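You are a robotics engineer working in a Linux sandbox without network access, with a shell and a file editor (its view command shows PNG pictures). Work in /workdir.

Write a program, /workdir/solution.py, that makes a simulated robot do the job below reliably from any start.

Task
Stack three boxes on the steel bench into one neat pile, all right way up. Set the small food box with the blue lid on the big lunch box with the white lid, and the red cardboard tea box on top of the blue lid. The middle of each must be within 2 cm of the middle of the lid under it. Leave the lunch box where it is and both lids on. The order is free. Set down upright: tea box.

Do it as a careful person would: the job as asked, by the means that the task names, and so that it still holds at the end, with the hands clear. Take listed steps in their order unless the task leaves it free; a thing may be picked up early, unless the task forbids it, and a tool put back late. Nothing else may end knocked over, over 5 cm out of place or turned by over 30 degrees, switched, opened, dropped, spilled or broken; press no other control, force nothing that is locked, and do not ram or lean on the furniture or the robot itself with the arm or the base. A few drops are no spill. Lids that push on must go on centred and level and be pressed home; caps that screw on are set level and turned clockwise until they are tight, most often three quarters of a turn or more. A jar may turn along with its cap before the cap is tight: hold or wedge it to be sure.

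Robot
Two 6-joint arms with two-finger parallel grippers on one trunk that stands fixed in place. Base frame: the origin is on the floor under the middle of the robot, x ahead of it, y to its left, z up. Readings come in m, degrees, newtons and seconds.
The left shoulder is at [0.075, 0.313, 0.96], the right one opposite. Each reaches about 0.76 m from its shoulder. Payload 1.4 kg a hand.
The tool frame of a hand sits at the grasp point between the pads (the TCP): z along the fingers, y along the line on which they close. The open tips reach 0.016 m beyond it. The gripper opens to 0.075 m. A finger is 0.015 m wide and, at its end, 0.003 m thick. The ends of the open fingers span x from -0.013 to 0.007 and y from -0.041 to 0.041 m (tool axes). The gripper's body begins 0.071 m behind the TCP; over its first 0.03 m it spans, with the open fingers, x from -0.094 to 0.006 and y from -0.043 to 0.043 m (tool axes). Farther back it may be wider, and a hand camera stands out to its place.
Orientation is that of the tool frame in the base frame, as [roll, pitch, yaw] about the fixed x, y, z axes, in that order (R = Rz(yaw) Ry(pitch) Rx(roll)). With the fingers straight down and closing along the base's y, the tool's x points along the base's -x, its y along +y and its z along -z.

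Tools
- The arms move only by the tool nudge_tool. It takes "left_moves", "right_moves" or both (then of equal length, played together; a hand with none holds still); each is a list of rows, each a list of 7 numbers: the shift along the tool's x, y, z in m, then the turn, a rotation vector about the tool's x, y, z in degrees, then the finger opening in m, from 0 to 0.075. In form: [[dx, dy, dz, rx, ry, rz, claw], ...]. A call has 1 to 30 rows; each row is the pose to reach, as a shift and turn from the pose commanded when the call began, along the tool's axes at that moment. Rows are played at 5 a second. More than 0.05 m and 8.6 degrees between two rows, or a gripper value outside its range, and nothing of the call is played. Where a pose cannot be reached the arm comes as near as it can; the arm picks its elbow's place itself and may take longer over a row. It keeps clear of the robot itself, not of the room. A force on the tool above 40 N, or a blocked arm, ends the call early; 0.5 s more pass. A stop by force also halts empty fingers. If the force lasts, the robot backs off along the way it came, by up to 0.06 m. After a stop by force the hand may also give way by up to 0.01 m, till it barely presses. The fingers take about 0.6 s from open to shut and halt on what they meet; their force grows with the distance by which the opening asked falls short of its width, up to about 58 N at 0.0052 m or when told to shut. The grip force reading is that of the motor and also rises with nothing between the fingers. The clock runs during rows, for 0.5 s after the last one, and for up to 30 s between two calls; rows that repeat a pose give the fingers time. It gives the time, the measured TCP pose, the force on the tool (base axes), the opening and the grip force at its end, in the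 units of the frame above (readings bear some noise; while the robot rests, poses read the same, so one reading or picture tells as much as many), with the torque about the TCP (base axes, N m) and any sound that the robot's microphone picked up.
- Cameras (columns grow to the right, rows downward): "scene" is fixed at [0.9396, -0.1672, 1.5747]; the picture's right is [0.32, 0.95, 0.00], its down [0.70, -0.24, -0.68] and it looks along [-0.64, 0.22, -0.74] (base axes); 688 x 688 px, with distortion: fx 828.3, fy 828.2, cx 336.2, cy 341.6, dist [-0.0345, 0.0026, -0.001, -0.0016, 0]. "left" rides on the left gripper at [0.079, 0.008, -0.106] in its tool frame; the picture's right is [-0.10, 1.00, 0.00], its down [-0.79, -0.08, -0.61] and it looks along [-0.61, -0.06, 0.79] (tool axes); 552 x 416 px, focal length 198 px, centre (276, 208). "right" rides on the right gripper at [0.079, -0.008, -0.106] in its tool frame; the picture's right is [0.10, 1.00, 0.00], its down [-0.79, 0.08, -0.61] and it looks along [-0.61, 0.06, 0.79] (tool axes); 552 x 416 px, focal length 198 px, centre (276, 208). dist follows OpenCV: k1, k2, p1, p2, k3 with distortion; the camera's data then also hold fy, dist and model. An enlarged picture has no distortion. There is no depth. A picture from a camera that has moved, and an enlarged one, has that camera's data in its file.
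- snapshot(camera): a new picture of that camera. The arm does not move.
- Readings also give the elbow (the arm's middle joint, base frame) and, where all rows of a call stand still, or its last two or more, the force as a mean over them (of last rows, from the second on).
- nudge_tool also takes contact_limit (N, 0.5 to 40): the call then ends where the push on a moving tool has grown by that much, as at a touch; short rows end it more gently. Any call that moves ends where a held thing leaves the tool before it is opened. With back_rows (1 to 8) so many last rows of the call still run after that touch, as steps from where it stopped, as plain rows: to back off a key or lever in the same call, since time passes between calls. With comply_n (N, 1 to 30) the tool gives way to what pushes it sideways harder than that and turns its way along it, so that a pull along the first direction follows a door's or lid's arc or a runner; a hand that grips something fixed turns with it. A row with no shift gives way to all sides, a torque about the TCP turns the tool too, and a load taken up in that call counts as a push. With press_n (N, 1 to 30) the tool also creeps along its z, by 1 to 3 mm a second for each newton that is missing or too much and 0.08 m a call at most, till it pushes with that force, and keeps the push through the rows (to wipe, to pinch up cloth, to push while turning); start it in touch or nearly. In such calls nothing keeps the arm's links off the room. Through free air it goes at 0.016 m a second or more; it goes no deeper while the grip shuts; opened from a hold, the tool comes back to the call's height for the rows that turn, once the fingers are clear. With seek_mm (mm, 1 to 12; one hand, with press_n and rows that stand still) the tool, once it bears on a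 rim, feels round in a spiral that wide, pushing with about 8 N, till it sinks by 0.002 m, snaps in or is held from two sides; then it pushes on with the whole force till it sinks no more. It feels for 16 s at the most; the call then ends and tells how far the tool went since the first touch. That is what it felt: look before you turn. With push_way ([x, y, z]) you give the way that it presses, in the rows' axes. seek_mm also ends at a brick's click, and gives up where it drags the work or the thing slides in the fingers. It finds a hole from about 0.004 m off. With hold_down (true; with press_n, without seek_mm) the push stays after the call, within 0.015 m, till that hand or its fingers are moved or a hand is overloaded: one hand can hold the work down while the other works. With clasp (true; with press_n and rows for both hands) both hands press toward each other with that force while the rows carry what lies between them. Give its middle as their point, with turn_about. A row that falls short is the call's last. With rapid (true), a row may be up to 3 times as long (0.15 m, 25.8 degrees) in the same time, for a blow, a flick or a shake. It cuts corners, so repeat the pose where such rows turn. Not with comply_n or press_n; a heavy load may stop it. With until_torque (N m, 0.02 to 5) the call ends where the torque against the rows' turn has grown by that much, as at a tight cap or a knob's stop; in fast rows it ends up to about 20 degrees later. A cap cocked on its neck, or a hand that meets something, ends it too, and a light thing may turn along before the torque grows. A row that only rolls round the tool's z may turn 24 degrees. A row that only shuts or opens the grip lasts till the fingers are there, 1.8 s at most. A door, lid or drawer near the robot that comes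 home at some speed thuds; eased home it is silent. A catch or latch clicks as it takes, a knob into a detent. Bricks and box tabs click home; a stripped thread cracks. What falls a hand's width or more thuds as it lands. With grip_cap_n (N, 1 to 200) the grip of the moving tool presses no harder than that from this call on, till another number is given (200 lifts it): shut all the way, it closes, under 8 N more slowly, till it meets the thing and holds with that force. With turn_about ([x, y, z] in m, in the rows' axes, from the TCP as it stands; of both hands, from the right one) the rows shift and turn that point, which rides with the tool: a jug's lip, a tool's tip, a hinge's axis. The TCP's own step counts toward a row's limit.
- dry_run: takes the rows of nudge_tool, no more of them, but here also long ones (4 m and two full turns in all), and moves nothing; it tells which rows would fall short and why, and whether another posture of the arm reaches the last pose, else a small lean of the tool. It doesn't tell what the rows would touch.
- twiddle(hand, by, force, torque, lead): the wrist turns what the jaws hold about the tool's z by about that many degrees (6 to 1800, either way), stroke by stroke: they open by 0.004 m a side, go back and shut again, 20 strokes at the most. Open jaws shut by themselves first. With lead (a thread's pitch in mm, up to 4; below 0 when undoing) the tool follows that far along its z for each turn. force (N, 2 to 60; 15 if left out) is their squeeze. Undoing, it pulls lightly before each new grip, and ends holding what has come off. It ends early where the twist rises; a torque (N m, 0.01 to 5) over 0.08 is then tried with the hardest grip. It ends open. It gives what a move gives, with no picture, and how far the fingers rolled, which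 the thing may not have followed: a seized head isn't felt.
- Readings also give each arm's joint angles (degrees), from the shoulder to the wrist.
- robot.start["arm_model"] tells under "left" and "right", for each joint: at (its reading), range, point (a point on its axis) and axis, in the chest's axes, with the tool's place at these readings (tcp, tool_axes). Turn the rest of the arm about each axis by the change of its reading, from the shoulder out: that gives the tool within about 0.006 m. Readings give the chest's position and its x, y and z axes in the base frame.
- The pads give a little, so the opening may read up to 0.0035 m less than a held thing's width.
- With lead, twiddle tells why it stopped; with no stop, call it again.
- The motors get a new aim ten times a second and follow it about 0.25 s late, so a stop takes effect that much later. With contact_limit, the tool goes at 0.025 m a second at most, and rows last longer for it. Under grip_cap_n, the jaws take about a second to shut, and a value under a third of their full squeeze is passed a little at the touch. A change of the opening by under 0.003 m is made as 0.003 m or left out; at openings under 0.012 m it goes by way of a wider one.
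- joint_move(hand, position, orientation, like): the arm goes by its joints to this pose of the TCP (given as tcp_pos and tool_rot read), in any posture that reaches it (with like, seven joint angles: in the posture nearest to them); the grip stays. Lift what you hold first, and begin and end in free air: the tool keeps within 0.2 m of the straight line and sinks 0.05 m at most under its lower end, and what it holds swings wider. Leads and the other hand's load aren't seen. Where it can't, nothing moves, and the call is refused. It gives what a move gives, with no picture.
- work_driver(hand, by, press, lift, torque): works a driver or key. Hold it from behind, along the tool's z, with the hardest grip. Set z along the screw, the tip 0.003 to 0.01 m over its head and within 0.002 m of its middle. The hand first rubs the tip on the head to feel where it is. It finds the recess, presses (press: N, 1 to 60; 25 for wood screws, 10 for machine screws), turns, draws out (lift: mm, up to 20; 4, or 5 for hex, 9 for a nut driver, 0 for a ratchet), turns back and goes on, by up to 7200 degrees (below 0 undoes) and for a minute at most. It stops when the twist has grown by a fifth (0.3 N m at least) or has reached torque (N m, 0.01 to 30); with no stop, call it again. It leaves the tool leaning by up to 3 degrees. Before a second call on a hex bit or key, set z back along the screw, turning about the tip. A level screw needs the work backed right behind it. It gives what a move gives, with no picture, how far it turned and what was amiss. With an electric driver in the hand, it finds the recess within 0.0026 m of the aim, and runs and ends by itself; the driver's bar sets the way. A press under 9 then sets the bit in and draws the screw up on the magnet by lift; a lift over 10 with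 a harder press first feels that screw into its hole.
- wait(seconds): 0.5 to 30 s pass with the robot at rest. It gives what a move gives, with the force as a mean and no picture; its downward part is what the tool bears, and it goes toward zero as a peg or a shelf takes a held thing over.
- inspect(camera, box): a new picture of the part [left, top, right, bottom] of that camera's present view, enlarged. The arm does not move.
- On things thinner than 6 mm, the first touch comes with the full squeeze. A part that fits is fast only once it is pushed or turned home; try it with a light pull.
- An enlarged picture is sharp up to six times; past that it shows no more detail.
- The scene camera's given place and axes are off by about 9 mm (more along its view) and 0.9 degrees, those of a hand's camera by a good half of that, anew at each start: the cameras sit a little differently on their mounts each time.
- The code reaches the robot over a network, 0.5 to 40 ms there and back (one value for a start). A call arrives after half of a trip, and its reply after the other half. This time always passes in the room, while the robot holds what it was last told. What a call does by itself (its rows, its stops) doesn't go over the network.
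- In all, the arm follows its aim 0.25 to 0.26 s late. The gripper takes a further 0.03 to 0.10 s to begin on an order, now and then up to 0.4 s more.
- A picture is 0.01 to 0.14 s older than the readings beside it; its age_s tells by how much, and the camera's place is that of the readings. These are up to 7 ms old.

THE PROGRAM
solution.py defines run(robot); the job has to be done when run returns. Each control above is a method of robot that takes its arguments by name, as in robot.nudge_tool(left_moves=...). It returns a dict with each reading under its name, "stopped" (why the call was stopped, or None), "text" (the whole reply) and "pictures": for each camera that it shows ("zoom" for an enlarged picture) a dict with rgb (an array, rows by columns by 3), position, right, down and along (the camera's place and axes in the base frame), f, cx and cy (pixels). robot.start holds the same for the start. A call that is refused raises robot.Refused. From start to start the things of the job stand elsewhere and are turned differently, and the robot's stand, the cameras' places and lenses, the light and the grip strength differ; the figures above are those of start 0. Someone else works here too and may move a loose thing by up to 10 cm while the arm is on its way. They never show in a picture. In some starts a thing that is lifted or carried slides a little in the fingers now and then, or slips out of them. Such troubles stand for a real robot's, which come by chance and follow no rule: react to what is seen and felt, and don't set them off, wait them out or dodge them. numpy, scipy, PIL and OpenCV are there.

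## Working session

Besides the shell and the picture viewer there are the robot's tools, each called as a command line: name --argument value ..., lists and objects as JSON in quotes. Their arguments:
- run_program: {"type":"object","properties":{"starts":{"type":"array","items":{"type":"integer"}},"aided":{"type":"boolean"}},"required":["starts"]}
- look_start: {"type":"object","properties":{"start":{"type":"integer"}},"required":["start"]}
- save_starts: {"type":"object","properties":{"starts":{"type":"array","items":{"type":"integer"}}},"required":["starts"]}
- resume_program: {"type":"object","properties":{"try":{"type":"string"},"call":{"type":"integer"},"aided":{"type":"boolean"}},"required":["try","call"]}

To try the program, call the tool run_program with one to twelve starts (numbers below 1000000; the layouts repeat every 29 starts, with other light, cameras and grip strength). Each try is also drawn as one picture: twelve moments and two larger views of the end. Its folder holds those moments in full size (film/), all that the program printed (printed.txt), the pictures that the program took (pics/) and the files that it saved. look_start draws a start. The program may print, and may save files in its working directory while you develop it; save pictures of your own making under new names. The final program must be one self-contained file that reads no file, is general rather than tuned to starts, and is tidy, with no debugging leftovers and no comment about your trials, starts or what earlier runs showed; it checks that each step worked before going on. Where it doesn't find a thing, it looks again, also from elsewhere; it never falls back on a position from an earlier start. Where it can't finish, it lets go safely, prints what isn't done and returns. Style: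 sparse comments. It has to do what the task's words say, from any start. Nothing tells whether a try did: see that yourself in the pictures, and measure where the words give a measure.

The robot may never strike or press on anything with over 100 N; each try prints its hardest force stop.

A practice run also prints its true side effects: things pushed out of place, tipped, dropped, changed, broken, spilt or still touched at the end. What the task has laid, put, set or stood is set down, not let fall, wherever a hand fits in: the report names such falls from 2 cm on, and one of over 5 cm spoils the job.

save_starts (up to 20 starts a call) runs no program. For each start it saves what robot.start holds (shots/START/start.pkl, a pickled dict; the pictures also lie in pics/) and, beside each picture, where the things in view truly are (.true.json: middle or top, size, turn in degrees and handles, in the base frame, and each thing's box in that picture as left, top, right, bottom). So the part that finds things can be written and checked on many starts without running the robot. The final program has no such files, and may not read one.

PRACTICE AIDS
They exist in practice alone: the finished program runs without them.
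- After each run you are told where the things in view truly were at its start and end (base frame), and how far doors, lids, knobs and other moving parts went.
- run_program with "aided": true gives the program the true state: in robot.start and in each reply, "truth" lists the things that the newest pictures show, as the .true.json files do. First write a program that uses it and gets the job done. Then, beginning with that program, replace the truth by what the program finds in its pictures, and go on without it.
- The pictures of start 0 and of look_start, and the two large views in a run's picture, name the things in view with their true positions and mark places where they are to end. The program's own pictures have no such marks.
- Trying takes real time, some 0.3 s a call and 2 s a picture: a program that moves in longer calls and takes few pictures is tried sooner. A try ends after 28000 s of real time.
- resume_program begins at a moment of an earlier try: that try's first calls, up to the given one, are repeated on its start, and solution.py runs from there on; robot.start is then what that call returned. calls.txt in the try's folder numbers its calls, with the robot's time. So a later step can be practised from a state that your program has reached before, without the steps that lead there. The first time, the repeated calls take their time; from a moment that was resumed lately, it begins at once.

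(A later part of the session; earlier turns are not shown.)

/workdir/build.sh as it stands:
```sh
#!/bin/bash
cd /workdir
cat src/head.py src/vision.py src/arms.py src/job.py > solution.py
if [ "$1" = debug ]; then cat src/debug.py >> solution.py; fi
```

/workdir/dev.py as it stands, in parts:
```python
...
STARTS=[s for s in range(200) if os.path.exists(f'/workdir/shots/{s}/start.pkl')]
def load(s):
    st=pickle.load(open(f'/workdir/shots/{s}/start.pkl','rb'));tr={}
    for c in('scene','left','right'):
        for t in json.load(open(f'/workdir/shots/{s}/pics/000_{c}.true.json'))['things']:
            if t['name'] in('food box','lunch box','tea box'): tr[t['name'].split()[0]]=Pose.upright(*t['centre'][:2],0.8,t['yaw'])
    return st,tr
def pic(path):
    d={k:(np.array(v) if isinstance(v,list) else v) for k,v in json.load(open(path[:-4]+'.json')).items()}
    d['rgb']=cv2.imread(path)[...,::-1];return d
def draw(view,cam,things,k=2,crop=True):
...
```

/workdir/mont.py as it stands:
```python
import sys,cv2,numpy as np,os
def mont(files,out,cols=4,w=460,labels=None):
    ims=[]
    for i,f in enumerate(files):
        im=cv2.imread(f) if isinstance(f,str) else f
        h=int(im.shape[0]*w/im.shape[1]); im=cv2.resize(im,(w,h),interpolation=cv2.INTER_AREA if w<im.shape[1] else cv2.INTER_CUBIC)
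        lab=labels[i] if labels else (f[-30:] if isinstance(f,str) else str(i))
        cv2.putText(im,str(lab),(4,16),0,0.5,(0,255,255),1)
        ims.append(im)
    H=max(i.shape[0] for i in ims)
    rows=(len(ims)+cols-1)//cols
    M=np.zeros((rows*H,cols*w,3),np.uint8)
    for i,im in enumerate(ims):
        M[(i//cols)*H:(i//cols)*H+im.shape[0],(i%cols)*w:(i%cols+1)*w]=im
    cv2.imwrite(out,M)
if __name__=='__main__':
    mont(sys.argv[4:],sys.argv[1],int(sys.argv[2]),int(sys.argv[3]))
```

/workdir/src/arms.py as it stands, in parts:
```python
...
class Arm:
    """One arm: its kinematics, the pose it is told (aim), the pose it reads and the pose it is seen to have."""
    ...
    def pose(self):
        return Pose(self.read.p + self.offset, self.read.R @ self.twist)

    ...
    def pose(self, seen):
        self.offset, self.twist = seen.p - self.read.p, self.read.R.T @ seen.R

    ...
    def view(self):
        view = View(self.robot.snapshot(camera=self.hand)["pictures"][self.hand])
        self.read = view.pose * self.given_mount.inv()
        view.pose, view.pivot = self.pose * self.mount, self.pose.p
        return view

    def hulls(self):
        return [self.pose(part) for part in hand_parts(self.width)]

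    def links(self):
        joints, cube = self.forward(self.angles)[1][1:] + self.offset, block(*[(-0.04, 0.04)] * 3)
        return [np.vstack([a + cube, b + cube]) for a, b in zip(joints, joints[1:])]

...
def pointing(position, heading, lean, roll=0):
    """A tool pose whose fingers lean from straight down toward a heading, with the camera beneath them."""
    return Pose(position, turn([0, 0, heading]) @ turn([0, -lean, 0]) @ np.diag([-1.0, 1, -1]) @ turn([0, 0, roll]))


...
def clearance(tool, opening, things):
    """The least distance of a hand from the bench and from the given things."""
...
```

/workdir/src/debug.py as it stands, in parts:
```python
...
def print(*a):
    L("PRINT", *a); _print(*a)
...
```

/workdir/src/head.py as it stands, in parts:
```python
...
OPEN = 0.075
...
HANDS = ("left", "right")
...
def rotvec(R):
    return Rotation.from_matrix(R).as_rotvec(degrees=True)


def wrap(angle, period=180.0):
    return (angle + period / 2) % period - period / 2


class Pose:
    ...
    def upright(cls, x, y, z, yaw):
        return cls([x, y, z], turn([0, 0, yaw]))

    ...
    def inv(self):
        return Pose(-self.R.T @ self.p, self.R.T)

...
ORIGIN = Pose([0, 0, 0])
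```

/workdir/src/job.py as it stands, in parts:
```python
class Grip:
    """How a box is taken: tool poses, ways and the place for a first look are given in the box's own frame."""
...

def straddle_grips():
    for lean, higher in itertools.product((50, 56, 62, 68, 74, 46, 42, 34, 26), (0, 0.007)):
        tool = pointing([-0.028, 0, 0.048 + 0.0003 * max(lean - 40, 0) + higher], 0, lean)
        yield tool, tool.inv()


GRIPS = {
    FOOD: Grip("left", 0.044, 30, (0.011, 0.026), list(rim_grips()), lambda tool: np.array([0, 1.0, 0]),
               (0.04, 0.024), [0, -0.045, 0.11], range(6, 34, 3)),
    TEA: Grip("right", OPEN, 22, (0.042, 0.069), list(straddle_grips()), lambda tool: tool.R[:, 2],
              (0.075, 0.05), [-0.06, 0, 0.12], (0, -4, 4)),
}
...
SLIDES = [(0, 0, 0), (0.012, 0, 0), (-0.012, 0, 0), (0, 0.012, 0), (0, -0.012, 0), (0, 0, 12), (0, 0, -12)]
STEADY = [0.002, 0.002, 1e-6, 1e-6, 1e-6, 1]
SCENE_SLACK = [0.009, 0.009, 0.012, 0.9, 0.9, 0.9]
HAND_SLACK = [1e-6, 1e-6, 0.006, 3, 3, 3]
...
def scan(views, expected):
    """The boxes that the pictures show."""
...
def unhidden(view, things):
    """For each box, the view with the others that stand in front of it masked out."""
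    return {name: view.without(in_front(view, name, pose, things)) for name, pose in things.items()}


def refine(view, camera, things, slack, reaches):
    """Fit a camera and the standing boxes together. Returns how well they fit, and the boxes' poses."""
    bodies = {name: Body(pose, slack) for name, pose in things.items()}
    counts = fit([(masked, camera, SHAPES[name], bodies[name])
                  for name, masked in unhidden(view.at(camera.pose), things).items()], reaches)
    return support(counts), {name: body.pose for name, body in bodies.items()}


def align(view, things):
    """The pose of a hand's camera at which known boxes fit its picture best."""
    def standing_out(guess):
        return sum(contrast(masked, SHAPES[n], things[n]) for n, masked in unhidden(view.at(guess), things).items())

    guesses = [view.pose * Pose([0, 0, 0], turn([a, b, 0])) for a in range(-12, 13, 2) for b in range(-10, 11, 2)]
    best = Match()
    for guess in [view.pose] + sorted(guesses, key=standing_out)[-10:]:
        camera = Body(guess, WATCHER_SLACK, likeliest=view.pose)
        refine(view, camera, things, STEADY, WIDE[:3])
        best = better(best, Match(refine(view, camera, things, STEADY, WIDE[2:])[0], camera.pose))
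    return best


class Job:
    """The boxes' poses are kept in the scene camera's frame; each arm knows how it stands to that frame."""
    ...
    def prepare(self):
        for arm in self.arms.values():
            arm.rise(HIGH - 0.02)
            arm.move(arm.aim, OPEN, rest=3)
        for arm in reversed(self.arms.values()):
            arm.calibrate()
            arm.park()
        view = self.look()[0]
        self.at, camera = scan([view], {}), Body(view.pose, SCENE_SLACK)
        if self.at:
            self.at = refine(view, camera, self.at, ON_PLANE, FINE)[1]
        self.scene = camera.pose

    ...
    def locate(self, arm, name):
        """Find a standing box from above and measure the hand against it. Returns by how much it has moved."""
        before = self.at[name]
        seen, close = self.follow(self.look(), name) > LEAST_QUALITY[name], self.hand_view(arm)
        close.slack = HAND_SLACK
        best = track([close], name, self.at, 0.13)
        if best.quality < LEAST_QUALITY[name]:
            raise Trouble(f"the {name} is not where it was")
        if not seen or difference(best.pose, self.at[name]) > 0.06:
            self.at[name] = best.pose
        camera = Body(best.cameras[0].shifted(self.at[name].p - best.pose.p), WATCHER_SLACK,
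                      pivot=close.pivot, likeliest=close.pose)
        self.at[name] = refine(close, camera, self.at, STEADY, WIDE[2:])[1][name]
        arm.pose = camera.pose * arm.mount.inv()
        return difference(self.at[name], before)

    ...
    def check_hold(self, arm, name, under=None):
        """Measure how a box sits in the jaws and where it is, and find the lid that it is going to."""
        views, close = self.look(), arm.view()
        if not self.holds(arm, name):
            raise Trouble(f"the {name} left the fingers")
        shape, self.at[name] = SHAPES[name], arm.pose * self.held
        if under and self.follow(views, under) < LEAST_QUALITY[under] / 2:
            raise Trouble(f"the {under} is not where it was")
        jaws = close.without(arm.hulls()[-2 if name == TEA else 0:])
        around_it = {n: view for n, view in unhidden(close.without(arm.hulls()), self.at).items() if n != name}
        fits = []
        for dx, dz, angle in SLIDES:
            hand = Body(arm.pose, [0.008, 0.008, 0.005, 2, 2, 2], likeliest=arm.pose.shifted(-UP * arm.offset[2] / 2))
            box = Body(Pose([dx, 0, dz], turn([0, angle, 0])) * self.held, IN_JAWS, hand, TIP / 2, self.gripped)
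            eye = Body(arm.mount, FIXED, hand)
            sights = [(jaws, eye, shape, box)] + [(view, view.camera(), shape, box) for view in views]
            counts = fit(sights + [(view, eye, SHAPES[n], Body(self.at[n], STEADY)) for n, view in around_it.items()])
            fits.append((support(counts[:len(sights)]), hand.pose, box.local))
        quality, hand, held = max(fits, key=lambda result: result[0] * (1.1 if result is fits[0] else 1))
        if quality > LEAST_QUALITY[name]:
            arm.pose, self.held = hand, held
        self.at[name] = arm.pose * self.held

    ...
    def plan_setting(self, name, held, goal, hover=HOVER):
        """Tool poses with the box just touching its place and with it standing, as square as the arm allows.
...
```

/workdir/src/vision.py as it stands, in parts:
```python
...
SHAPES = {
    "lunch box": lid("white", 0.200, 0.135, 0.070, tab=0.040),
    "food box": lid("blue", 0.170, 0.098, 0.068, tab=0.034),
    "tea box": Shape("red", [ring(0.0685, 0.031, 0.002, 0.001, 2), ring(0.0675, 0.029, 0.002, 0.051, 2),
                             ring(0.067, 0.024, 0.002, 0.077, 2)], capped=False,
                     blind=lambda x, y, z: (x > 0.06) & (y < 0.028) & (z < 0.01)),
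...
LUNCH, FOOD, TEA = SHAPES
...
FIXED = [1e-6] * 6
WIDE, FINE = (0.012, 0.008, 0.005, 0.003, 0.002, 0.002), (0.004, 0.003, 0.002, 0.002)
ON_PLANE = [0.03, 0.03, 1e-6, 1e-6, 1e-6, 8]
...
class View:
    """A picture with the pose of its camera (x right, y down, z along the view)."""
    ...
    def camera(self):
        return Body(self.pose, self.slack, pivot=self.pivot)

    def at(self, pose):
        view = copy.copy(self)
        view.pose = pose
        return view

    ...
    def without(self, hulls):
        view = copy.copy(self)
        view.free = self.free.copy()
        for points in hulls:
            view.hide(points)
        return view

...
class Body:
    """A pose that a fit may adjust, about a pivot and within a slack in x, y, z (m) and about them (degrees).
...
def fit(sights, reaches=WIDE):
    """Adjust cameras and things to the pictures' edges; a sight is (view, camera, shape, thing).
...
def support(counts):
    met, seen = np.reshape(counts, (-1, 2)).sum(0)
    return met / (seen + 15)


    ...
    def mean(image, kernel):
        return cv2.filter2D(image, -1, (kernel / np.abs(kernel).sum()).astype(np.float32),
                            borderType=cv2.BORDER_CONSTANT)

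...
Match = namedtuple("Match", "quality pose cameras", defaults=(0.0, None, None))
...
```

```bash
cd /workdir && ./sm 018; W=190 ./lg 018_start12 18 42 all | grep -v " track\| search\|watch"; echo; W=190 ./lg 018_start12 100 150 all | grep -v " track\| search\|watch\|shift" | head -40
```

```text
== runs/018_start12
  41.4 PRINT Trying again: the fingers missed the food box.
 122.1 STOPPED stopped in row 8 (right hand): the held thing left the tool; the commanded pose is now the measured one
 126.8 PRINT Trying again: the right arm was stopped (stopped in row 8 (right hand): the held thing left the tool; the commanded pose is now the measu
 178.1 PRINT Done: the three boxes are stacked.
   short: 0  offsets 4 3 RELERR [-2. -1. -0.]  RELERR [ 5. -5. -0.] 
== runs/018_start13
 108.9 PRINT Done: the three boxes are stacked.
   short: 0  offsets 0 1 RELERR [ 0. 0. -0.]  RELERR [-1. -4. 0.] 
== runs/018_start14
  93.3 STOPPED stopped in row 8 (right hand): the held thing left the tool; the commanded pose is now the measured one
 101.7 PRINT Trying again: the tea box left the fingers.
 124.3 STOPPED stopped in row 8 (right hand): the held thing left the tool; the commanded pose is now the measured one
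 131.3 PRINT Trying again: the tea box left the fingers.
 183.8 PRINT Done: the three boxes are stacked.
   short: 0  offsets 4 1 RELERR [-1. -0. -0.]  RELERR [ 1. -2. 0.] 
== runs/018_start15
 112.0 PRINT Done: the three boxes are stacked.
   short: 0  offsets 1 7 RELERR [ 0. 0. -0.]  RELERR [-0. -5. 0.] 
== runs/018_start16
 118.4 PRINT Done: the three boxes are stacked.
   short: 0  offsets 2 1 RELERR [ 0. -2. 0.]  RELERR [-2. -4. -0.] 
== runs/018_start17
 118.9 PRINT Done: the three boxes are stacked.
   short: 0  offsets 4 2 RELERR [-1. -1. 0.]  RELERR [ 1. -5. -0.] 
== runs/018_start18
 113.0 PRINT Done: the three boxes are stacked.
   short: 0  offsets 6 1 RELERR [ 0. -1. -0.]  RELERR [-0. -4. 0.] 
== runs/018_start9
 115.6 PRINT Done: the three boxes are stacked.
   short: 0  offsets 2 6 RELERR [-1. -1. -0.]  RELERR [-1. 1. 0.] 
 21.8 go l 1 calls [0.429 0.293 0.973] miss [2. 1. -0.] lag [-1. -2. -4.] w 0.044 F [0.0, 0.7, 1.0]
 21.8 locate food q [0.67 0.73 0. ] #1 [0.527 0.293 0.8 ] y-89.6 off 0 err [-9. 14. -1.] [4.7 -0.6 0.6]
 21.8 true food [0.53, 0.27, 0.83] y-90.0 | tea [0.49, -0.176, 0.839] y0.0 | lunc [0.54, 0.04, 0.831] y-90.0 t0
 24.9 go l 2 calls [0.437 0.294 0.861] miss [-1. -0. 1.] lag [1. 0. -0.] w 0.044 F [-3.0, -1.9, 0.6]
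 24.9 home_in food q [0.63] #2 [0.527 0.293 0.8 ] y-89.6 off 0 err [-8. 15. 11.] [5.1 -0.7 0.3]
 24.9 true food [0.53, 0.27, 0.83] y-90.0 | tea [0.49, -0.176, 0.839] y0.0 | lunc [0.54, 0.04, 0.831] y-90.0 t0
 26.0 go l 1 calls [0.452 0.294 0.864] miss [-0. -0. -1.] lag [1. 0. -1.] w 0.044 F [-2.0, 0.9, 2.7]
 26.0 home_in food q [0.7] #3 [0.527 0.293 0.8 ] y-89.6 off 0 err [-7. 15. 12.] [5. -0.7 -0.2]
 26.0 true food [0.53, 0.27, 0.83] y-90.0 | tea [0.49, -0.176, 0.839] y0.0 | lunc [0.54, 0.04, 0.831] y-90.0 t0
 27.2 go l 1 calls [0.457 0.293 0.862] miss [0. 1. 1.] lag [1. 0. -1.] w 0.044 F [-2.3, -0.5, 2.2]
 28.7 go l 1 calls [0.477 0.295 0.867] miss [-1. -1. -4.] lag [-0. -1. -4.] w 0.044 F [-1.9, 0.5, 3.3]
 36.2 go l 2 calls [0.468 0.295 0.869] miss [-1. -1. -4.] lag [-1. 1. 1.] w 0.0437 F [0.9, -0.9, -2.4]
 37.5 go l 1 calls [0.434 0.294 0.866] miss [-1. 0. 3.] lag [-1. 2. 5.] w 0.0437 F [2.5, -0.4, -3.4]
 41.4 PRINT Trying again: the fingers missed the food.
 41.4 survey lunc [0.537 0.072 0.8 ] y90.1 | food [0.533 0.292 0.8 ] y-89.6 | tea [0.489 -0.138 0.8 ] y0.1 offsets inf inf RELERR [-0. -9. 0.] tilt 0/0 RELERR [2. 16. -0.] tilt 0/0
 41.4 true food [0.536, 0.269, 0.83] y-90.0 | tea [0.49, -0.176, 0.839] y0.0 | lunc [0.54, 0.04, 0.831] y-90.0 t0
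 41.4 plan food dip 12 heading 60

 102.1 go r 1 calls [0.399 -0.141 0.974] miss [1. 1. 0.] lag [1. -0. -4.] w 0.075 F [-1.4, 0.0, 1.4]
 102.1 locate tea q [0.91 0.87 0.46] #17 [0.488 -0.141 0.8 ] y0.8 off 1 err [-14. 32. -14.] [1.2 3.8 -5.9]
 102.1 true food [0.543, 0.044, 0.896] y-90.0 | tea [0.49, -0.176, 0.839] y0.0 | lunc [0.54, 0.04, 0.831] y-90.0 t0
 103.9 go r 1 calls [0.395 -0.141 0.89 ] miss [-1. -1. -0.] lag [-1. -1. -4.] w 0.075 F [-1.0, -0.2, 2.5]
 103.9 home_in tea q [0.45] #18 [0.488 -0.141 0.8 ] y0.8 off 0 err [-14. 32. -19.] [1.2 3.9 -5.8]
 103.9 true food [0.543, 0.044, 0.896] y-90.0 | tea [0.49, -0.176, 0.839] y0.0 | lunc [0.54, 0.04, 0.831] y-90.0 t0
 108.0 go r 4 calls [0.417 -0.142 0.878] miss [-0. 0. -0.] lag [-1. -0. -4.] w 0.075 F [-0.4, 1.2, 1.7]
 108.0 home_in tea q [0.39] #19 [0.488 -0.141 0.8 ] y0.8 off 0 err [-14. 32. -20.] [1.2 3.9 -5.8]
 108.0 true food [0.543, 0.044, 0.896] y-90.0 | tea [0.49, -0.176, 0.839] y0.0 | lunc [0.54, 0.04, 0.831] y-90.0 t0
 111.2 go r 3 calls [0.427 -0.14 0.875] miss [-2. -1. -2.] lag [-0. -1. -1.] w 0.075 F [0.1, 0.5, 0.4]
 113.3 go r 1 calls [0.456 -0.143 0.853] miss [5. 2. 1.] lag [4. 1. 0.] w 0.075 F [-3.0, -0.3, 1.7]
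 116.1 picked tea w 0.0643 q [23. 14. 0. 143. -41. 109. 16.]
 118.3 go r 2 calls [0.458 -0.141 0.876] miss [-1. -0. -0.] lag [9. 3. 17.] w 0.0643 F [0.8, 0.3, -4.4]
 118.3 held tea q [0.7 0.37 0.56 0.89 0.76] #22 w 0.0643 drot [0.4 2.1 -1.1] dp [4. 1. -4.] => [0.486 -0.142 0.821] y2.0 t3.8 err [-6. 31. -16.] 
 118.3 true food [0.543, 0.044, 0.896] y-90.0 | tea [0.491, -0.178, 0.859] y2.0 t3 | lunc [0.54, 0.04, 0.831] y-90.0 t0
 122.1 STOPPED stopped in row 8 (right hand): the held thing left the tool; the commanded pose is now the measured one
 126.8 PRINT Trying again: the right arm was stopped (stopped in row 8 (right hand): the held thing left the tool; the commanded pose is now the measured one).
 126.8 survey lunc [0.537 0.073 0.8 ] y89.8 | food [0.539 0.076 0.866] y-89.8 | tea [0.481 -0.135 0.8 ] y2.1 offsets 3 inf RELERR [-1. -1. -0.] tilt 0/0 RELERR [5. 4. 0.] tilt 0/0
 126.8 true food [0.543, 0.044, 0.896] y-90.0 | tea [0.48, -0.171, 0.839] y5.0 | lunc [0.54, 0.04, 0.831] y-90.0 t0
 126.8 plan tea dip 22 heading 0
 131.6 go r 1 calls [0.392 -0.138 0.983] miss [1. -0. 0.] lag [-0. -1. -4.] w 0.075 F [-0.7, -0.4, 2.0]
 131.6 locate tea q [0.92 0.87 0.5 ] #23 [0.481 -0.136 0.8 ] y2.2 off 1 err [-11. 29. -14.] [0.6 4. -6.2]
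 131.6 true food [0.543, 0.044, 0.896] y-90.0 | tea [0.48, -0.171, 0.839] y5.0 | lunc [0.54, 0.04, 0.831] y-90.0 t0
 133.4 go r 1 calls [0.384 -0.139 0.891] miss [-1. 0. 1.] lag [-1. -1. -3.] w 0.075 F [-0.6, -0.2, 1.9]
 133.4 home_in tea q [0.57] #24 [0.481 -0.136 0.8 ] y2.2 off 0 err [-11. 29. -21.] [0.7 4.1 -6.2]
 133.4 true food [0.543, 0.044, 0.896] y-90.0 | tea [0.48, -0.171, 0.839] y5.0 | lunc [0.54, 0.04, 0.831] y-90.0 t0
 137.5 go r 4 calls [0.405 -0.139 0.88 ] miss [1. 1. 2.] lag [-1. -1. -1.] w 0.075 F [-0.2, 0.5, 2.8]
 137.5 home_in tea q [0.55] #25 [0.481 -0.136 0.8 ] y2.2 off 0 err [-11. 28. -22.] [0.7 4.1 -6.2]
 137.5 true food [0.543, 0.044, 0.896] y-90.0 | tea [0.48, -0.171, 0.839] y5.0 | lunc [0.54, 0.04, 0.831] y-90.0 t0
 141.5 go r 4 calls [0.415 -0.138 0.877] miss [1. 0. 1.] lag [-1. -0. -3.] w 0.075 F [0.5, 0.4, 2.7]
 143.6 go r 1 calls [0.45 -0.138 0.86 ] miss [3. 1. 3.] lag [2. 1. 0.] w 0.075 F [-3.2, 0.0, 2.3]
 146.5 picked tea w 0.0598 q [26. 14. 0. 148. -53. 112. 14.]
 149.0 go r 2 calls [0.452 -0.137 0.885] miss [-1. -1. -1.] lag [7. 3. 17.] w 0.0598 F [-0.2, -0.4, -4.9]
 149.0 held tea q [0.74 0.39 0.59 0.89 0.82] #28 w 0.0598 drot [-1. 2.2 -1.3] dp [4. 0. -8.] => [0.475 -0.135 0.825] y4.4 t4.1 err [-3. 30. -17.] 
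 149.0 true food [0.543, 0.044, 0.896] y-90.0 | tea [0.479, -0.17, 0.863] y5.0 t3 | lunc [0.54, 0.04, 0.831] y-90.0 t0
```

```bash
cd /workdir && W=190 ./lg 018_start14 75 165 all | grep -v " track\| search\|watch\|shift" | sed 's/food [^|]*| //; s/| lunc.*//' | head -60
```

```text
 77.3 go r 2 calls [0.392 -0.187 0.882] miss [-1. 0. 1.] lag [3. 0. 6.] w 0.0747 F [0.1, 1.7, -2.7]
 77.3 home_in tea q [0.72] #16 [0.457 -0.185 0.8 ] y1.6 off 0 err [12. -14. -10.] [1.8 0.2 -4.3]
 77.3 true tea [0.442, -0.176, 0.839] y0.0 
 81.8 go r 4 calls [0.397 -0.187 0.876] miss [2. 1. 1.] lag [2. 1. 5.] w 0.0747 F [-0.3, 0.2, -1.1]
 85.1 go r 2 calls [0.432 -0.185 0.849] miss [-3. -1. 2.] lag [1. 0. 4.] w 0.0747 F [-0.5, 0.8, -1.4]
 87.8 picked tea w 0.0649 q [24. 6. 0. 141. -15. 106. 19.]
 90.7 go r 2 calls [0.432 -0.184 0.874] miss [-1. -0. -2.] lag [6. 2. 12.] w 0.061 F [-0.3, -0.8, -3.2]
 90.7 held tea q [0.24 0. 0.26 0.79 0.83] #19 w 0.061 drot [0.7 12.6 2.3] dp [6. 1. 3.] => [0.441 -0.184 0.815] y-0.4 t15.7 err [8. -14. -7.] 
 90.7 true tea [0.435, -0.174, 0.839] y-2.0 
 93.3 STOPPED stopped in row 8 (right hand): the held thing left the tool; the commanded pose is now the measured one
 95.2 go r 1 calls [0.433 -0.182 1.055] miss [2. 1. -1.] lag [2. 1. 3.] w 0.0219 F [2.6, 0.7, 1.8]
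 97.7 go r 2 calls [0.428 -0.186 1.029] miss [0. -1. 1.] lag [-1. 1. 1.] w 0.0 F [2.2, -0.9, -1.8]
 101.7 PRINT Trying again: the tea left the fingers.
 101.7 survey lunc [0.501 -0.02 0.8 ] y91.1 | tea [0.446 -0.186 0.8 ] y5.2 offsets 4 inf RELERR [-1. 1. -0.] tilt 0/0 RELERR [4. 1. -0.] tilt 0/0
 101.7 true tea [0.431, -0.177, 0.839] y4.0 
 101.7 plan tea dip 40 heading 0
 106.0 go r 1 calls [0.357 -0.194 0.975] miss [2. 0. -4.] lag [1. 0. -5.] w 0.075 F [-1.3, -2.0, 2.5]
 106.0 locate tea q [0.85 0.83 0.38] #20 [0.446 -0.186 0.8 ] y5.0 off 1 err [11. -18. -8.] [1.9 0.6 -4.3]
 106.0 true tea [0.431, -0.177, 0.839] y4.0 
 108.1 go r 1 calls [0.364 -0.194 0.9 ] miss [-2. 1. -1.] lag [-2. 0. -5.] w 0.075 F [0.5, -0.2, 1.9]
 108.1 home_in tea q [0.64] #21 [0.446 -0.186 0.8 ] y5.0 off 0 err [12. -17. -10.] [1.7 0.6 -4.2]
 108.1 true tea [0.431, -0.177, 0.839] y4.0 
 111.4 go r 3 calls [0.381 -0.191 0.884] miss [-0. -1. -1.] lag [2. -1. 1.] w 0.075 F [-1.6, 0.0, -0.8]
 111.4 home_in tea q [0.69] #22 [0.446 -0.186 0.8 ] y5.0 off 0 err [12. -15. -11.] [1.7 0.5 -4.2]
 111.4 true tea [0.431, -0.177, 0.839] y4.0 
 113.1 go r 1 calls [0.388 -0.191 0.876] miss [-0. 0. 1.] lag [1. -1. -3.] w 0.075 F [-0.8, 0.5, 1.1]
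 116.2 go r 2 calls [0.42 -0.188 0.851] miss [-2. 0. -0.] lag [3. 0. 2.] w 0.075 F [-1.6, 0.6, -1.9]
 118.9 picked tea w 0.0646 q [24. 3. 0. 144. -16. 103. 16.]
 121.5 go r 2 calls [0.424 -0.187 0.875] miss [-4. -1. -3.] lag [6. 2. 8.] w 0.0646 F [0.6, 2.4, -1.7]
 121.5 held tea q [0.7 0. 0.36 0.81 0.78] #25 w 0.0646 drot [-0.3 1.3 0.3] dp [5. -0. -2.] => [0.443 -0.189 0.825] y5.4 t2.5 err [10. -19. -7.] 
 121.5 true tea [0.434, -0.173, 0.862] y5.0 t2 
 124.3 STOPPED stopped in row 8 (right hand): the held thing left the tool; the commanded pose is now the measured one
 125.8 go r 1 calls [0.425 -0.188 1.029] miss [0. 0. 2.] lag [0. 0. 6.] w 0.026 F [-1.9, -2.3, -3.8]
 127.7 go r 2 calls [0.424 -0.187 1.029] miss [-1. -0. -2.] lag [-1. 1. 1.] w 0.0 F [2.7, 0.3, 1.5]
 131.3 PRINT Trying again: the tea left the fingers.
 131.3 survey lunc [0.501 -0.02 0.8 ] y91.0 | tea [0.418 -0.19 0.8 ] y8.3 offsets 4 inf RELERR [-1. 0. -0.] tilt 0/0 RELERR [4. -1. -0.] tilt 0/0
 131.3 true tea [0.404, -0.179, 0.839] y6.0 
 131.3 plan tea dip 40 heading 0
 136.2 go r 1 calls [0.331 -0.203 0.972] miss [-0. 0. -1.] lag [-0. 1. -5.] w 0.0745 F [0.3, 0.3, 2.1]
 136.2 locate tea q [0.84 0.75 0.42] #26 [0.419 -0.189 0.8 ] y8.1 off 1 err [11. -19. -9.] [1.4 0.5 -4.8]
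 136.2 true tea [0.404, -0.179, 0.839] y6.0 
 138.2 go r 1 calls [0.334 -0.199 0.899] miss [-0. -2. 1.] lag [-1. -1. -4.] w 0.0745 F [0.3, -1.3, 2.4]
 138.2 home_in tea q [0.68] #27 [0.419 -0.189 0.8 ] y8.1 off 0 err [12. -20. -10.] [1.4 0.4 -4.7]
 138.2 true tea [0.404, -0.179, 0.839] y6.0 
 140.5 go r 2 calls [0.354 -0.197 0.883] miss [-1. -1. -0.] lag [2. -0. -1.] w 0.0745 F [-2.4, -2.3, -1.1]
 140.5 home_in tea q [0.71] #28 [0.419 -0.189 0.8 ] y8.1 off 0 err [12. -19. -11.] [1.4 0.3 -4.7]
 140.5 true tea [0.404, -0.179, 0.839] y6.0 
 141.7 go r 1 calls [0.36 -0.198 0.876] miss [1. 1. 1.] lag [2. 1. -0.] w 0.0745 F [-2.5, 0.1, 0.6]
 143.9 go r 1 calls [0.39 -0.193 0.849] miss [1. 0. 2.] lag [3. 1. 1.] w 0.0745 F [-3.6, 0.7, 0.9]
 146.8 picked tea w 0.0646 q [25. -3. 0. 150. -16. 102. 16.]
 149.1 go r 2 calls [0.391 -0.193 0.872] miss [-0. -1. -1.] lag [9. 4. 13.] w 0.0646 F [-0.8, 0.4, -3.6]
 149.1 held tea q [0.77 0.07 0.43 0.83 0.72] #31 w 0.0646 drot [0. 1.3 -0.1] dp [2. -0. -1.] => [0.417 -0.19 0.823] y8.4 t3.9 err [15. -18. -7.] 
 149.1 true tea [0.404, -0.177, 0.859] y7.0 t5 
 152.8 go r 1 calls [0.393 -0.191 1.034] miss [1. -0. -2.] lag [4. 3. 10.] w 0.0646 F [-1.2, -1.9, -3.5]
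 158.4 go r 2 calls [0.496 -0.045 1.028] miss [0. 1. -3.] lag [0. 4. 4.] w 0.0644 F [9.2, 2.0, 3.6]
 158.4 held tea q [0.79 0.54 0.36 0. 0.68] #34 w 0.0644 drot [0.9 8.2 0.7] dp [5. -1. 2.] => [0.493 -0.022 0.966] y86.3 t9.5 err [14. -16. -9.] RELERR [0. -3. 4.] tilt 9/11
 158.4 true tea [0.485, -0.003, 1.001] y87.0 t11 
 164.5 go r 5 calls [0.498 -0.046 1.013] miss [-0. 0. -2.] lag [2. 2. 8.] w 0.0644 F [-4.0, 0.0, -3.7]
 164.5 held tea q [0.76 0.54 0.3 0. 0.63] #37 w 0.0644 drot [0.7 8. -0. ] dp [4. -0. 3.] => [0.494 -0.014 0.957] y93.0 t1.7 err [12. -11. -9.] RELERR [-1. -2. 3.] tilt 2/3
 164.5 true tea [0.485, -0.001, 0.993] y94.0 t3 
```

```bash
cd /workdir && W=190 ./lg 018_start12 0 19 all; W=190 ./lg 018_start12 41 60 all | grep -v " go "; grep -h survey runs/018_start*/log.txt | grep "offsets inf inf" | sed 's/.*offsets inf inf//; s/tilt 0.0//g'; cd runs/018_start12; python ../../mont.py ../../v/a.jpg 3 420 pics/018_scene.png fit_000.jpg fit_001.jpg
```

```text
 6.9 calibrate right [-4.6 2.9 -6.9] [0.6 0.7]
 10.5 calibrate left [-5.5 -2.5 3.7] [0.68 0.7 ]
 12.2 search lunch q 0.48 [0.546 0.07 0.8 ] y88.2
 12.2 search food q 0.64 [0.537 0.288 0.8 ] y90.1
 12.2 search tea q 0.51 [0.498 -0.141 0.8 ] y-0.8
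 17.8 track lunch q 0.66 [0.537 0.073 0.8 ] y90.4
 17.8 track food q 0.70 [0.527 0.292 0.8 ] y90.4
 17.8 track tea q 0.53 [0.489 -0.138 0.8 ] y0.2
 17.8 align q 0.77 [0.83 0.8 0.44] #0 0.4s
 17.8 watch right True err [-5. 27. -9.] [-0.2 4.4 -5. ]
 17.8 track lunch q 0.79 [0.537 0.071 0.8 ] y90.1
 17.8 track food q 0.76 [0.527 0.292 0.8 ] y90.3
 17.8 track tea q 0.46 [0.489 -0.138 0.8 ] y0.2
 17.8 survey lunc [0.537 0.071 0.8 ] y90.1 | food [0.527 0.292 0.8 ] y90.3 | tea [0.489 -0.138 0.8 ] y0.2 offsets inf inf RELERR [-0. -9. 0.] tilt 0/0 RELERR [2. 16. -0.] tilt 0/0
 17.8 true food [0.53, 0.27, 0.83] y-90.0 | tea [0.49, -0.176, 0.839] y0.0 | lunc [0.54, 0.04, 0.831] y-90.0 t0
 17.8 watch right True err [-5. 27. -9.] [-0.2 4.4 -5. ]
 17.8 plan food dip 12 heading 60
 41.4 PRINT Trying again: the fingers missed the food.
 41.4 watch right True err [-5. 27. -9.] [-0.2 4.4 -5. ]
 41.4 track lunch q 0.80 [0.537 0.072 0.8 ] y90.1
 41.4 track food q 0.76 [0.533 0.292 0.8 ] y-89.6
 41.4 track tea q 0.46 [0.489 -0.138 0.8 ] y0.1
 41.4 survey lunc [0.537 0.072 0.8 ] y90.1 | food [0.533 0.292 0.8 ] y-89.6 | tea [0.489 -0.138 0.8 ] y0.1 offsets inf inf RELERR [-0. -9. 0.] tilt 0/0 RELERR [2. 16. -0.] tilt 0/0
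 41.4 true food [0.536, 0.269, 0.83] y-90.0 | tea [0.49, -0.176, 0.839] y0.0 | lunc [0.54, 0.04, 0.831] y-90.0 t0
 41.4 watch right True err [-5. 27. -9.] [-0.2 4.4 -5. ]
 41.4 plan food dip 12 heading 60
 44.6 track food q 0.76 [0.533 0.292 0.8 ] y-89.6
 44.6 track food q 0.86 [0.545 0.279 0.8 ] y-87.4
 44.6 locate food q [0.56 0.85 0. ] #4 [0.533 0.292 0.8 ] y-89.5 off 0 err [-18. 24. 15.] [2.6 -0.1 -1.2]
 44.6 true food [0.536, 0.269, 0.83] y-90.0 | tea [0.49, -0.176, 0.839] y0.0 | lunc [0.54, 0.04, 0.831] y-90.0 t0
 48.8 track food q 0.74 [0.533 0.292 0.8 ] y-89.5
 48.8 home_in food q [0.78] #5 [0.533 0.292 0.8 ] y-89.5 off 0 err [-18. 24. 17.] [2.9 0. -1.5]
 48.8 true food [0.536, 0.269, 0.83] y-90.0 | tea [0.49, -0.176, 0.839] y0.0 | lunc [0.54, 0.04, 0.831] y-90.0 t0
 50.9 track food q 0.74 [0.533 0.292 0.8 ] y-89.6
 50.9 home_in food q [0.77] #6 [0.533 0.292 0.8 ] y-89.5 off 0 err [-18. 24. 17.] [3. 0.1 -1.6]
 50.9 true food [0.536, 0.269, 0.83] y-90.0 | tea [0.49, -0.176, 0.839] y0.0 | lunc [0.54, 0.04, 0.831] y-90.0 t0
 58.6 picked food w 0.0173 q [-15. 42. 0. 136. -68. 47. 75.]
 RELERR [-0. -9.  0.]  RELERR [ 2. 16. -0.] 
 RELERR [-0. -9.  0.]  RELERR [ 2. 16. -0.] 
 RELERR [ 3.  1. -0.]  RELERR [-6. -1.  0.] 
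 RELERR [-5.  1. -0.]  RELERR [ 8. -2.  0.] 
 RELERR [ 1.  3. -0.]  RELERR [-2. -6.  0.] 
 RELERR [-3. -4.  0.]  RELERR [ 9. 13. -0.] 
 RELERR [-1.  2. -0.]  RELERR [ 2. -1.  0.] 
 RELERR [2. 1. 0.]  RELERR [-6.  1.  0.] 
 RELERR [-2.  0. -0.]  RELERR [ 6.  1. -0.] [ WARN:0@0.008] global loadsave.cpp:275 findDecoder imread_('pics/018_scene.png'): can't open/read file: check file path/integrity
Traceback (most recent call last):
  File "/workdir/runs/018_start12/../../mont.py", line 17, in <module>
    mont(sys.argv[4:],sys.argv[1],int(sys.argv[2]),int(sys.argv[3]))
    ~~~~^^^^^^^^^^^^^^^^^^^^^^^^^^^^^^^^^^^^^^^^^^^^^^^^^^^^^^^^^^^^
  File "/workdir/runs/018_start12/../../mont.py", line 6, in mont
    h=int(im.shape[0]*w/im.shape[1]); im=cv2.resize(im,(w,h),interpolation=cv2.INTER_AREA if w<im.shape[1] else cv2.INTER_CUBIC)
          ^^^^^^^^
AttributeError: 'NoneType' object has no attribute 'shape'
```

View /workdir/v/a.jpg

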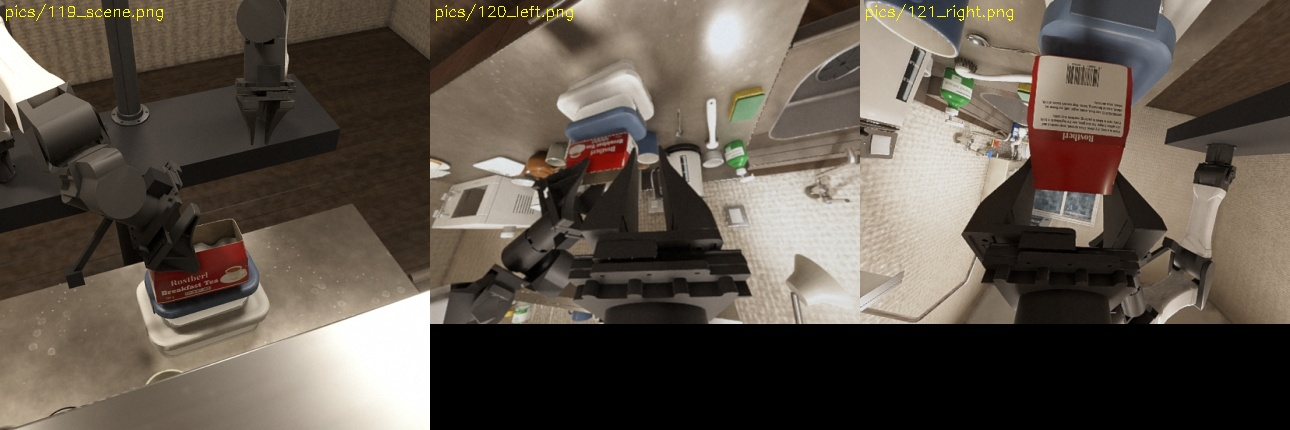

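```bash
cd /workdir && cat > t16.py <<'E'
import sys
from dev import *
import glob
d=sys.argv[1]
f=sorted(glob.glob(f'runs/{d}/pics/*_scene.png'))[1]
v=View(pic(f)); at=scan([v],{}); cam=Body(v.pose,SCENE_SLACK)
a=draw(v,v.pose,[(SHAPES[n],p) for n,p in at.items()],2)
q,at2=refine(v,cam,at,ON_PLANE,FINE)
print(v.pose.p, cam.pose.p-v.pose.p, rotvec(cam.pose.R@v.pose.R.T))
for n in at: print(n,at[n].p,at2[n].p)
b=draw(v,cam.pose,[(SHAPES[n],p) for n,p in at2.items()],2)
mont([b,f'runs/{d}/fit_000.jpg'],'v/a.jpg',2,620,['refined','align'])
E
python t16.py 018_start12
```

```text
[0.6711 0.5855 1.5119] [ 0.0025 -0.0009  0.018 ] [1.0759 0.951  0.1985]
lunch box [0.5462 0.0698 0.8   ] [0.5372 0.0724 0.8   ]
food box [0.5373 0.2878 0.8   ] [0.5267 0.2921 0.8   ]
tea box [ 0.4977 -0.141   0.8   ] [ 0.489  -0.1379  0.8   ]
```

View /workdir/v/a.jpg

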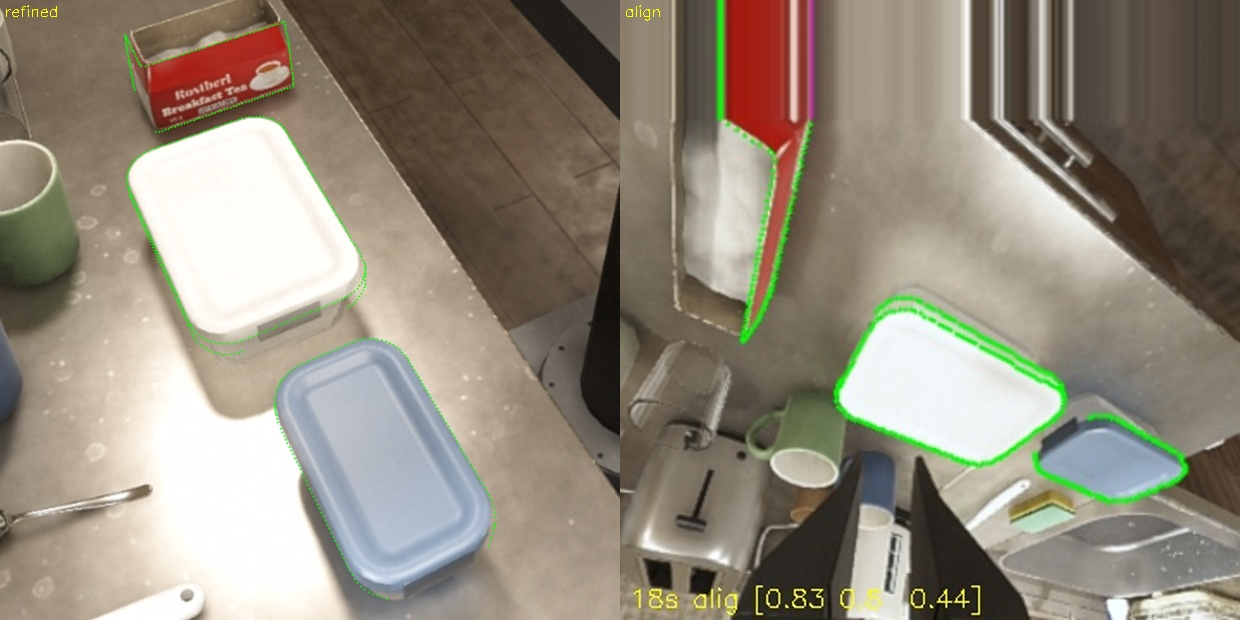

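```bash
cd /workdir && cat > t17.py <<'E'
from dev import *
import dev
class R: pass
names={'lunch':LUNCH,'food':FOOD,'tea':TEA}
cache='v/t17.pkl'
data=pickle.load(open(cache,'rb')) if os.path.exists(cache) else {}
def hv(st):
    r=R(); r.start=st
    arms=[Arm(r,h) for h in HANDS]
    return View(st['pictures']['scene']).without([h for a in arms for h in a.hulls()+a.links()])
res={}
for s in STARTS:
    st,tr=load(s); v=hv(st)
    if s not in data:
        at=scan([v],{}); data[s]={n:(p.p,p.R) for n,p in at.items()}
    at={n:Pose(*x) for n,x in data[s].items()}
    if len(at)<3 or len(tr)<3: continue
    T={names[k]:p for k,p in tr.items()}
    def err(a): return np.concatenate([(a[n].p-a[LUNCH].p-(T[n].p-T[LUNCH].p))[:2]*1000 for n in (FOOD,TEA)])
    res.setdefault('raw',[]).append(err(at))
    for sw in (0,0.35,0.7):
      for along in (0.012,0.03):
        dev.SWELL=sw
        frame=Body(Pose(v.pose.p,v.pose.R))
        cam=Body(ORIGIN,[0.009,0.009,along,0.9,0.9,0.9],frame)
        a=refine(v,cam,at,ON_PLANE,(0.006,)+FINE)[1]
        res.setdefault((sw,along),[]).append(err(a))
pickle.dump(data,open(cache,'wb'))
for k,e in res.items():
    e=np.array(e); print(k,len(e),'mean',e.mean(0).round(1),'rms',np.sqrt((e**2).mean(0)).round(1),'max',np.abs(e).max(0).round(0))
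E
time python t17.py
```

```text
raw 38 mean [-0.2 -1.3 -1.6  2. ] rms [2.1 5.1 5.9 8. ] max [ 5. 12. 29. 40.]
(0, 0.012) 38 mean [-0.2  1.3 -1.7  0.1] rms [2.1 2.1 5.5 6.6] max [ 5.  3. 29. 38.]
(0, 0.03) 38 mean [-0.3  1.4 -1.8  0. ] rms [2.2 2.1 5.5 6.6] max [ 5.  4. 29. 38.]
(0.35, 0.012) 38 mean [-0.2  1.5 -2.  -0.1] rms [2.1 2.1 5.6 7. ] max [ 5.  5. 29. 40.]
(0.35, 0.03) 38 mean [-0.2  1.5 -2.1 -0.2] rms [2.2 2.1 5.5 6.8] max [ 5.  4. 29. 39.]
(0.7, 0.012) 38 mean [-0.3  1.1 -2.   0.1] rms [2.1 2.2 5.6 7.4] max [ 5.  6. 28. 41.]
(0.7, 0.03) 38 mean [-0.2  1.4 -2.1 -0.2] rms [2.1 2.  5.6 7.1] max [ 5.  5. 28. 41.]
real	1m28.009s
user	1m28.086s
sys	0m0.136s
```

```bash
cd /workdir && cat > t18.py <<'E'
from dev import *
class R: pass
r=R(); r.start=load(4)[0]
job=Job(r)
for lean,z in [(44,0.04),(50,0.04),(54,0.04),(58,0.045),(62,0.05),(68,0.056)]:
    tool=pointing([-0.026,0,z],0,lean); out=[]
    for x in (0.44,0.49,0.54):
        for y in (-0.06,-0.01,0.04):
            try:
                t,_,sk=job.plan_setting(TEA,tool.inv(),Pose.upright(x,y,0.934,90),0.04); out.append("%2d/%2.0f"%(abs(wrap((t*tool.inv()).yaw-90)).round(),(t*tool.inv()).tilt))
            except Trouble: out.append(" -- ")
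        out.append('|')
    print(lean,*out, "clear %.3f"%clearance(Pose.upright(.45,-.2,.8,0)*tool,OPEN,{}))
E
python t18.py
```

```text
44  0/ 0  0/ 0  0/ 0 |  0/ 0  0/ 0  5/ 0 | 15/ 0 20/ 0 25/ 0 | clear 0.024
50  0/ 0  0/ 0  0/ 0 |  0/ 0  0/ 0  0/ 0 | 10/ 0 10/ 0 15/ 0 | clear 0.025
54  0/ 0  0/ 0  0/ 0 |  0/ 0  0/ 0  0/ 0 |  5/ 0  5/ 0 10/ 0 | clear 0.018
58  0/ 0  0/ 0  0/ 0 |  0/ 0  0/ 0  0/ 0 |  5/ 0  5/ 0  5/ 0 | clear 0.013
62  0/ 0  0/ 0  0/ 0 |  0/ 0  0/ 0  0/ 0 |  5/ 0  5/ 0  5/ 0 | clear 0.008
68  0/ 0  0/ 0  0/ 0 |  0/ 0  0/ 0  0/ 0 |  0/ 0  0/ 0  0/ 0 | clear 0.000
```

```bash
cd /workdir && python - <<'E'
p='src/job.py'; s=open(p).read()
old=s[s.index('def straddle_grips'):s.index('GRIPS = {')]
new='''def straddle_grips():
    """The tea box narrows toward its top, so the fingers reach well down its sides."""
    for lean in (50, 54, 58, 46, 42, 34, 26):
        tool = pointing([-0.025, 0, 0.040], 0, lean)
        yield tool, tool.inv()


'''
s=s.replace(old,new)
s=s.replace('Grip("right", OPEN, 22,','Grip("right", OPEN, 30,').replace("(0.075, 0.05), [-0.06, 0, 0.12]","(0.085, 0.056), [-0.06, 0, 0.13]")
old=s[s.index('def refine('):s.index('def align(')]
new='''def refine(view, camera, things, reaches, anchor=None):
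    """Fit a camera and the standing boxes together, of which one may be held in place.

    Returns how well they fit, and the boxes' poses.
    """
    slack = LOOSE if anchor in things else ON_PLANE
    bodies = {name: Body(pose, FIXED if name == anchor else slack) for name, pose in things.items()}
    counts = fit([(masked, camera, SHAPES[name], bodies[name])
                  for name, masked in unhidden(view.at(camera.pose), things).items()], reaches)
    return support(counts), {name: body.pose for name, body in bodies.items()}


'''
s=s.replace(old,new)
s=s.replace('''    best = Match()
    for guess in [view.pose] + sorted(guesses, key=standing_out)[-10:]:''','''    best, anchor = Match(), min(things, key=list(SHAPES).index)
    for guess in [view.pose] + sorted(guesses, key=standing_out)[-10:]:''')
s=s.replace("refine(view, camera, things, STEADY, WIDE[:3])","refine(view, camera, things, WIDE[:3], anchor)")
s=s.replace("refine(view, camera, things, STEADY, WIDE[2:])[0]","refine(view, camera, things, WIDE[2:], anchor)[0]")
s=s.replace("self.at = refine(view, camera, self.at, ON_PLANE, FINE)[1]","self.at = refine(view, camera, self.at, WIDE[1:])[1]")
s=s.replace("        self.at[name] = refine(close, camera, self.at, STEADY, WIDE[2:])[1][name]\n","        refine(close, camera, self.at, WIDE[2:], name)\n")
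s=s.replace("SCENE_SLACK = [0.009, 0.009, 0.012, 0.9, 0.9, 0.9]","LOOSE = [0.006, 0.006, 1e-6, 1e-6, 1e-6, 2]\nSCENE_SLACK = [0.012, 0.012, 0.025, 0.9, 0.9, 0.9]")
s=s.replace("STEADY = [0.002, 0.002, 1e-6, 1e-6, 1e-6, 1]\n","")
s=s.replace("Body(self.at[n], STEADY)) for n, view in around_it.items()])","Body(self.at[n], LOOSE)) for n, view in around_it.items()])")
open(p,'w').write(s)
E
grep -n STEADY src/*.py; ./build.sh debug && python -c "import solution"
```

```text
(no output)
```

```bash
cd /workdir && python - <<'E'
p='src/job.py'; s=open(p).read()
s=s.replace('''            counts = fit(sights + [(view, eye, SHAPES[n], Body(self.at[n], LOOSE)) for n, view in around_it.items()])
''','''            counts = fit(sights + [(view, eye, SHAPES[n], Body(self.at[n], STEADY if n == under else LOOSE))
                                   for n, view in around_it.items()])
''')
s=s.replace("LOOSE = [","STEADY = [0.002, 0.002, 1e-6, 1e-6, 1e-6, 1]\nLOOSE = [")
open(p,'w').write(s)
E
./build.sh debug && python -c "import solution"
```

```text
(no output)
```

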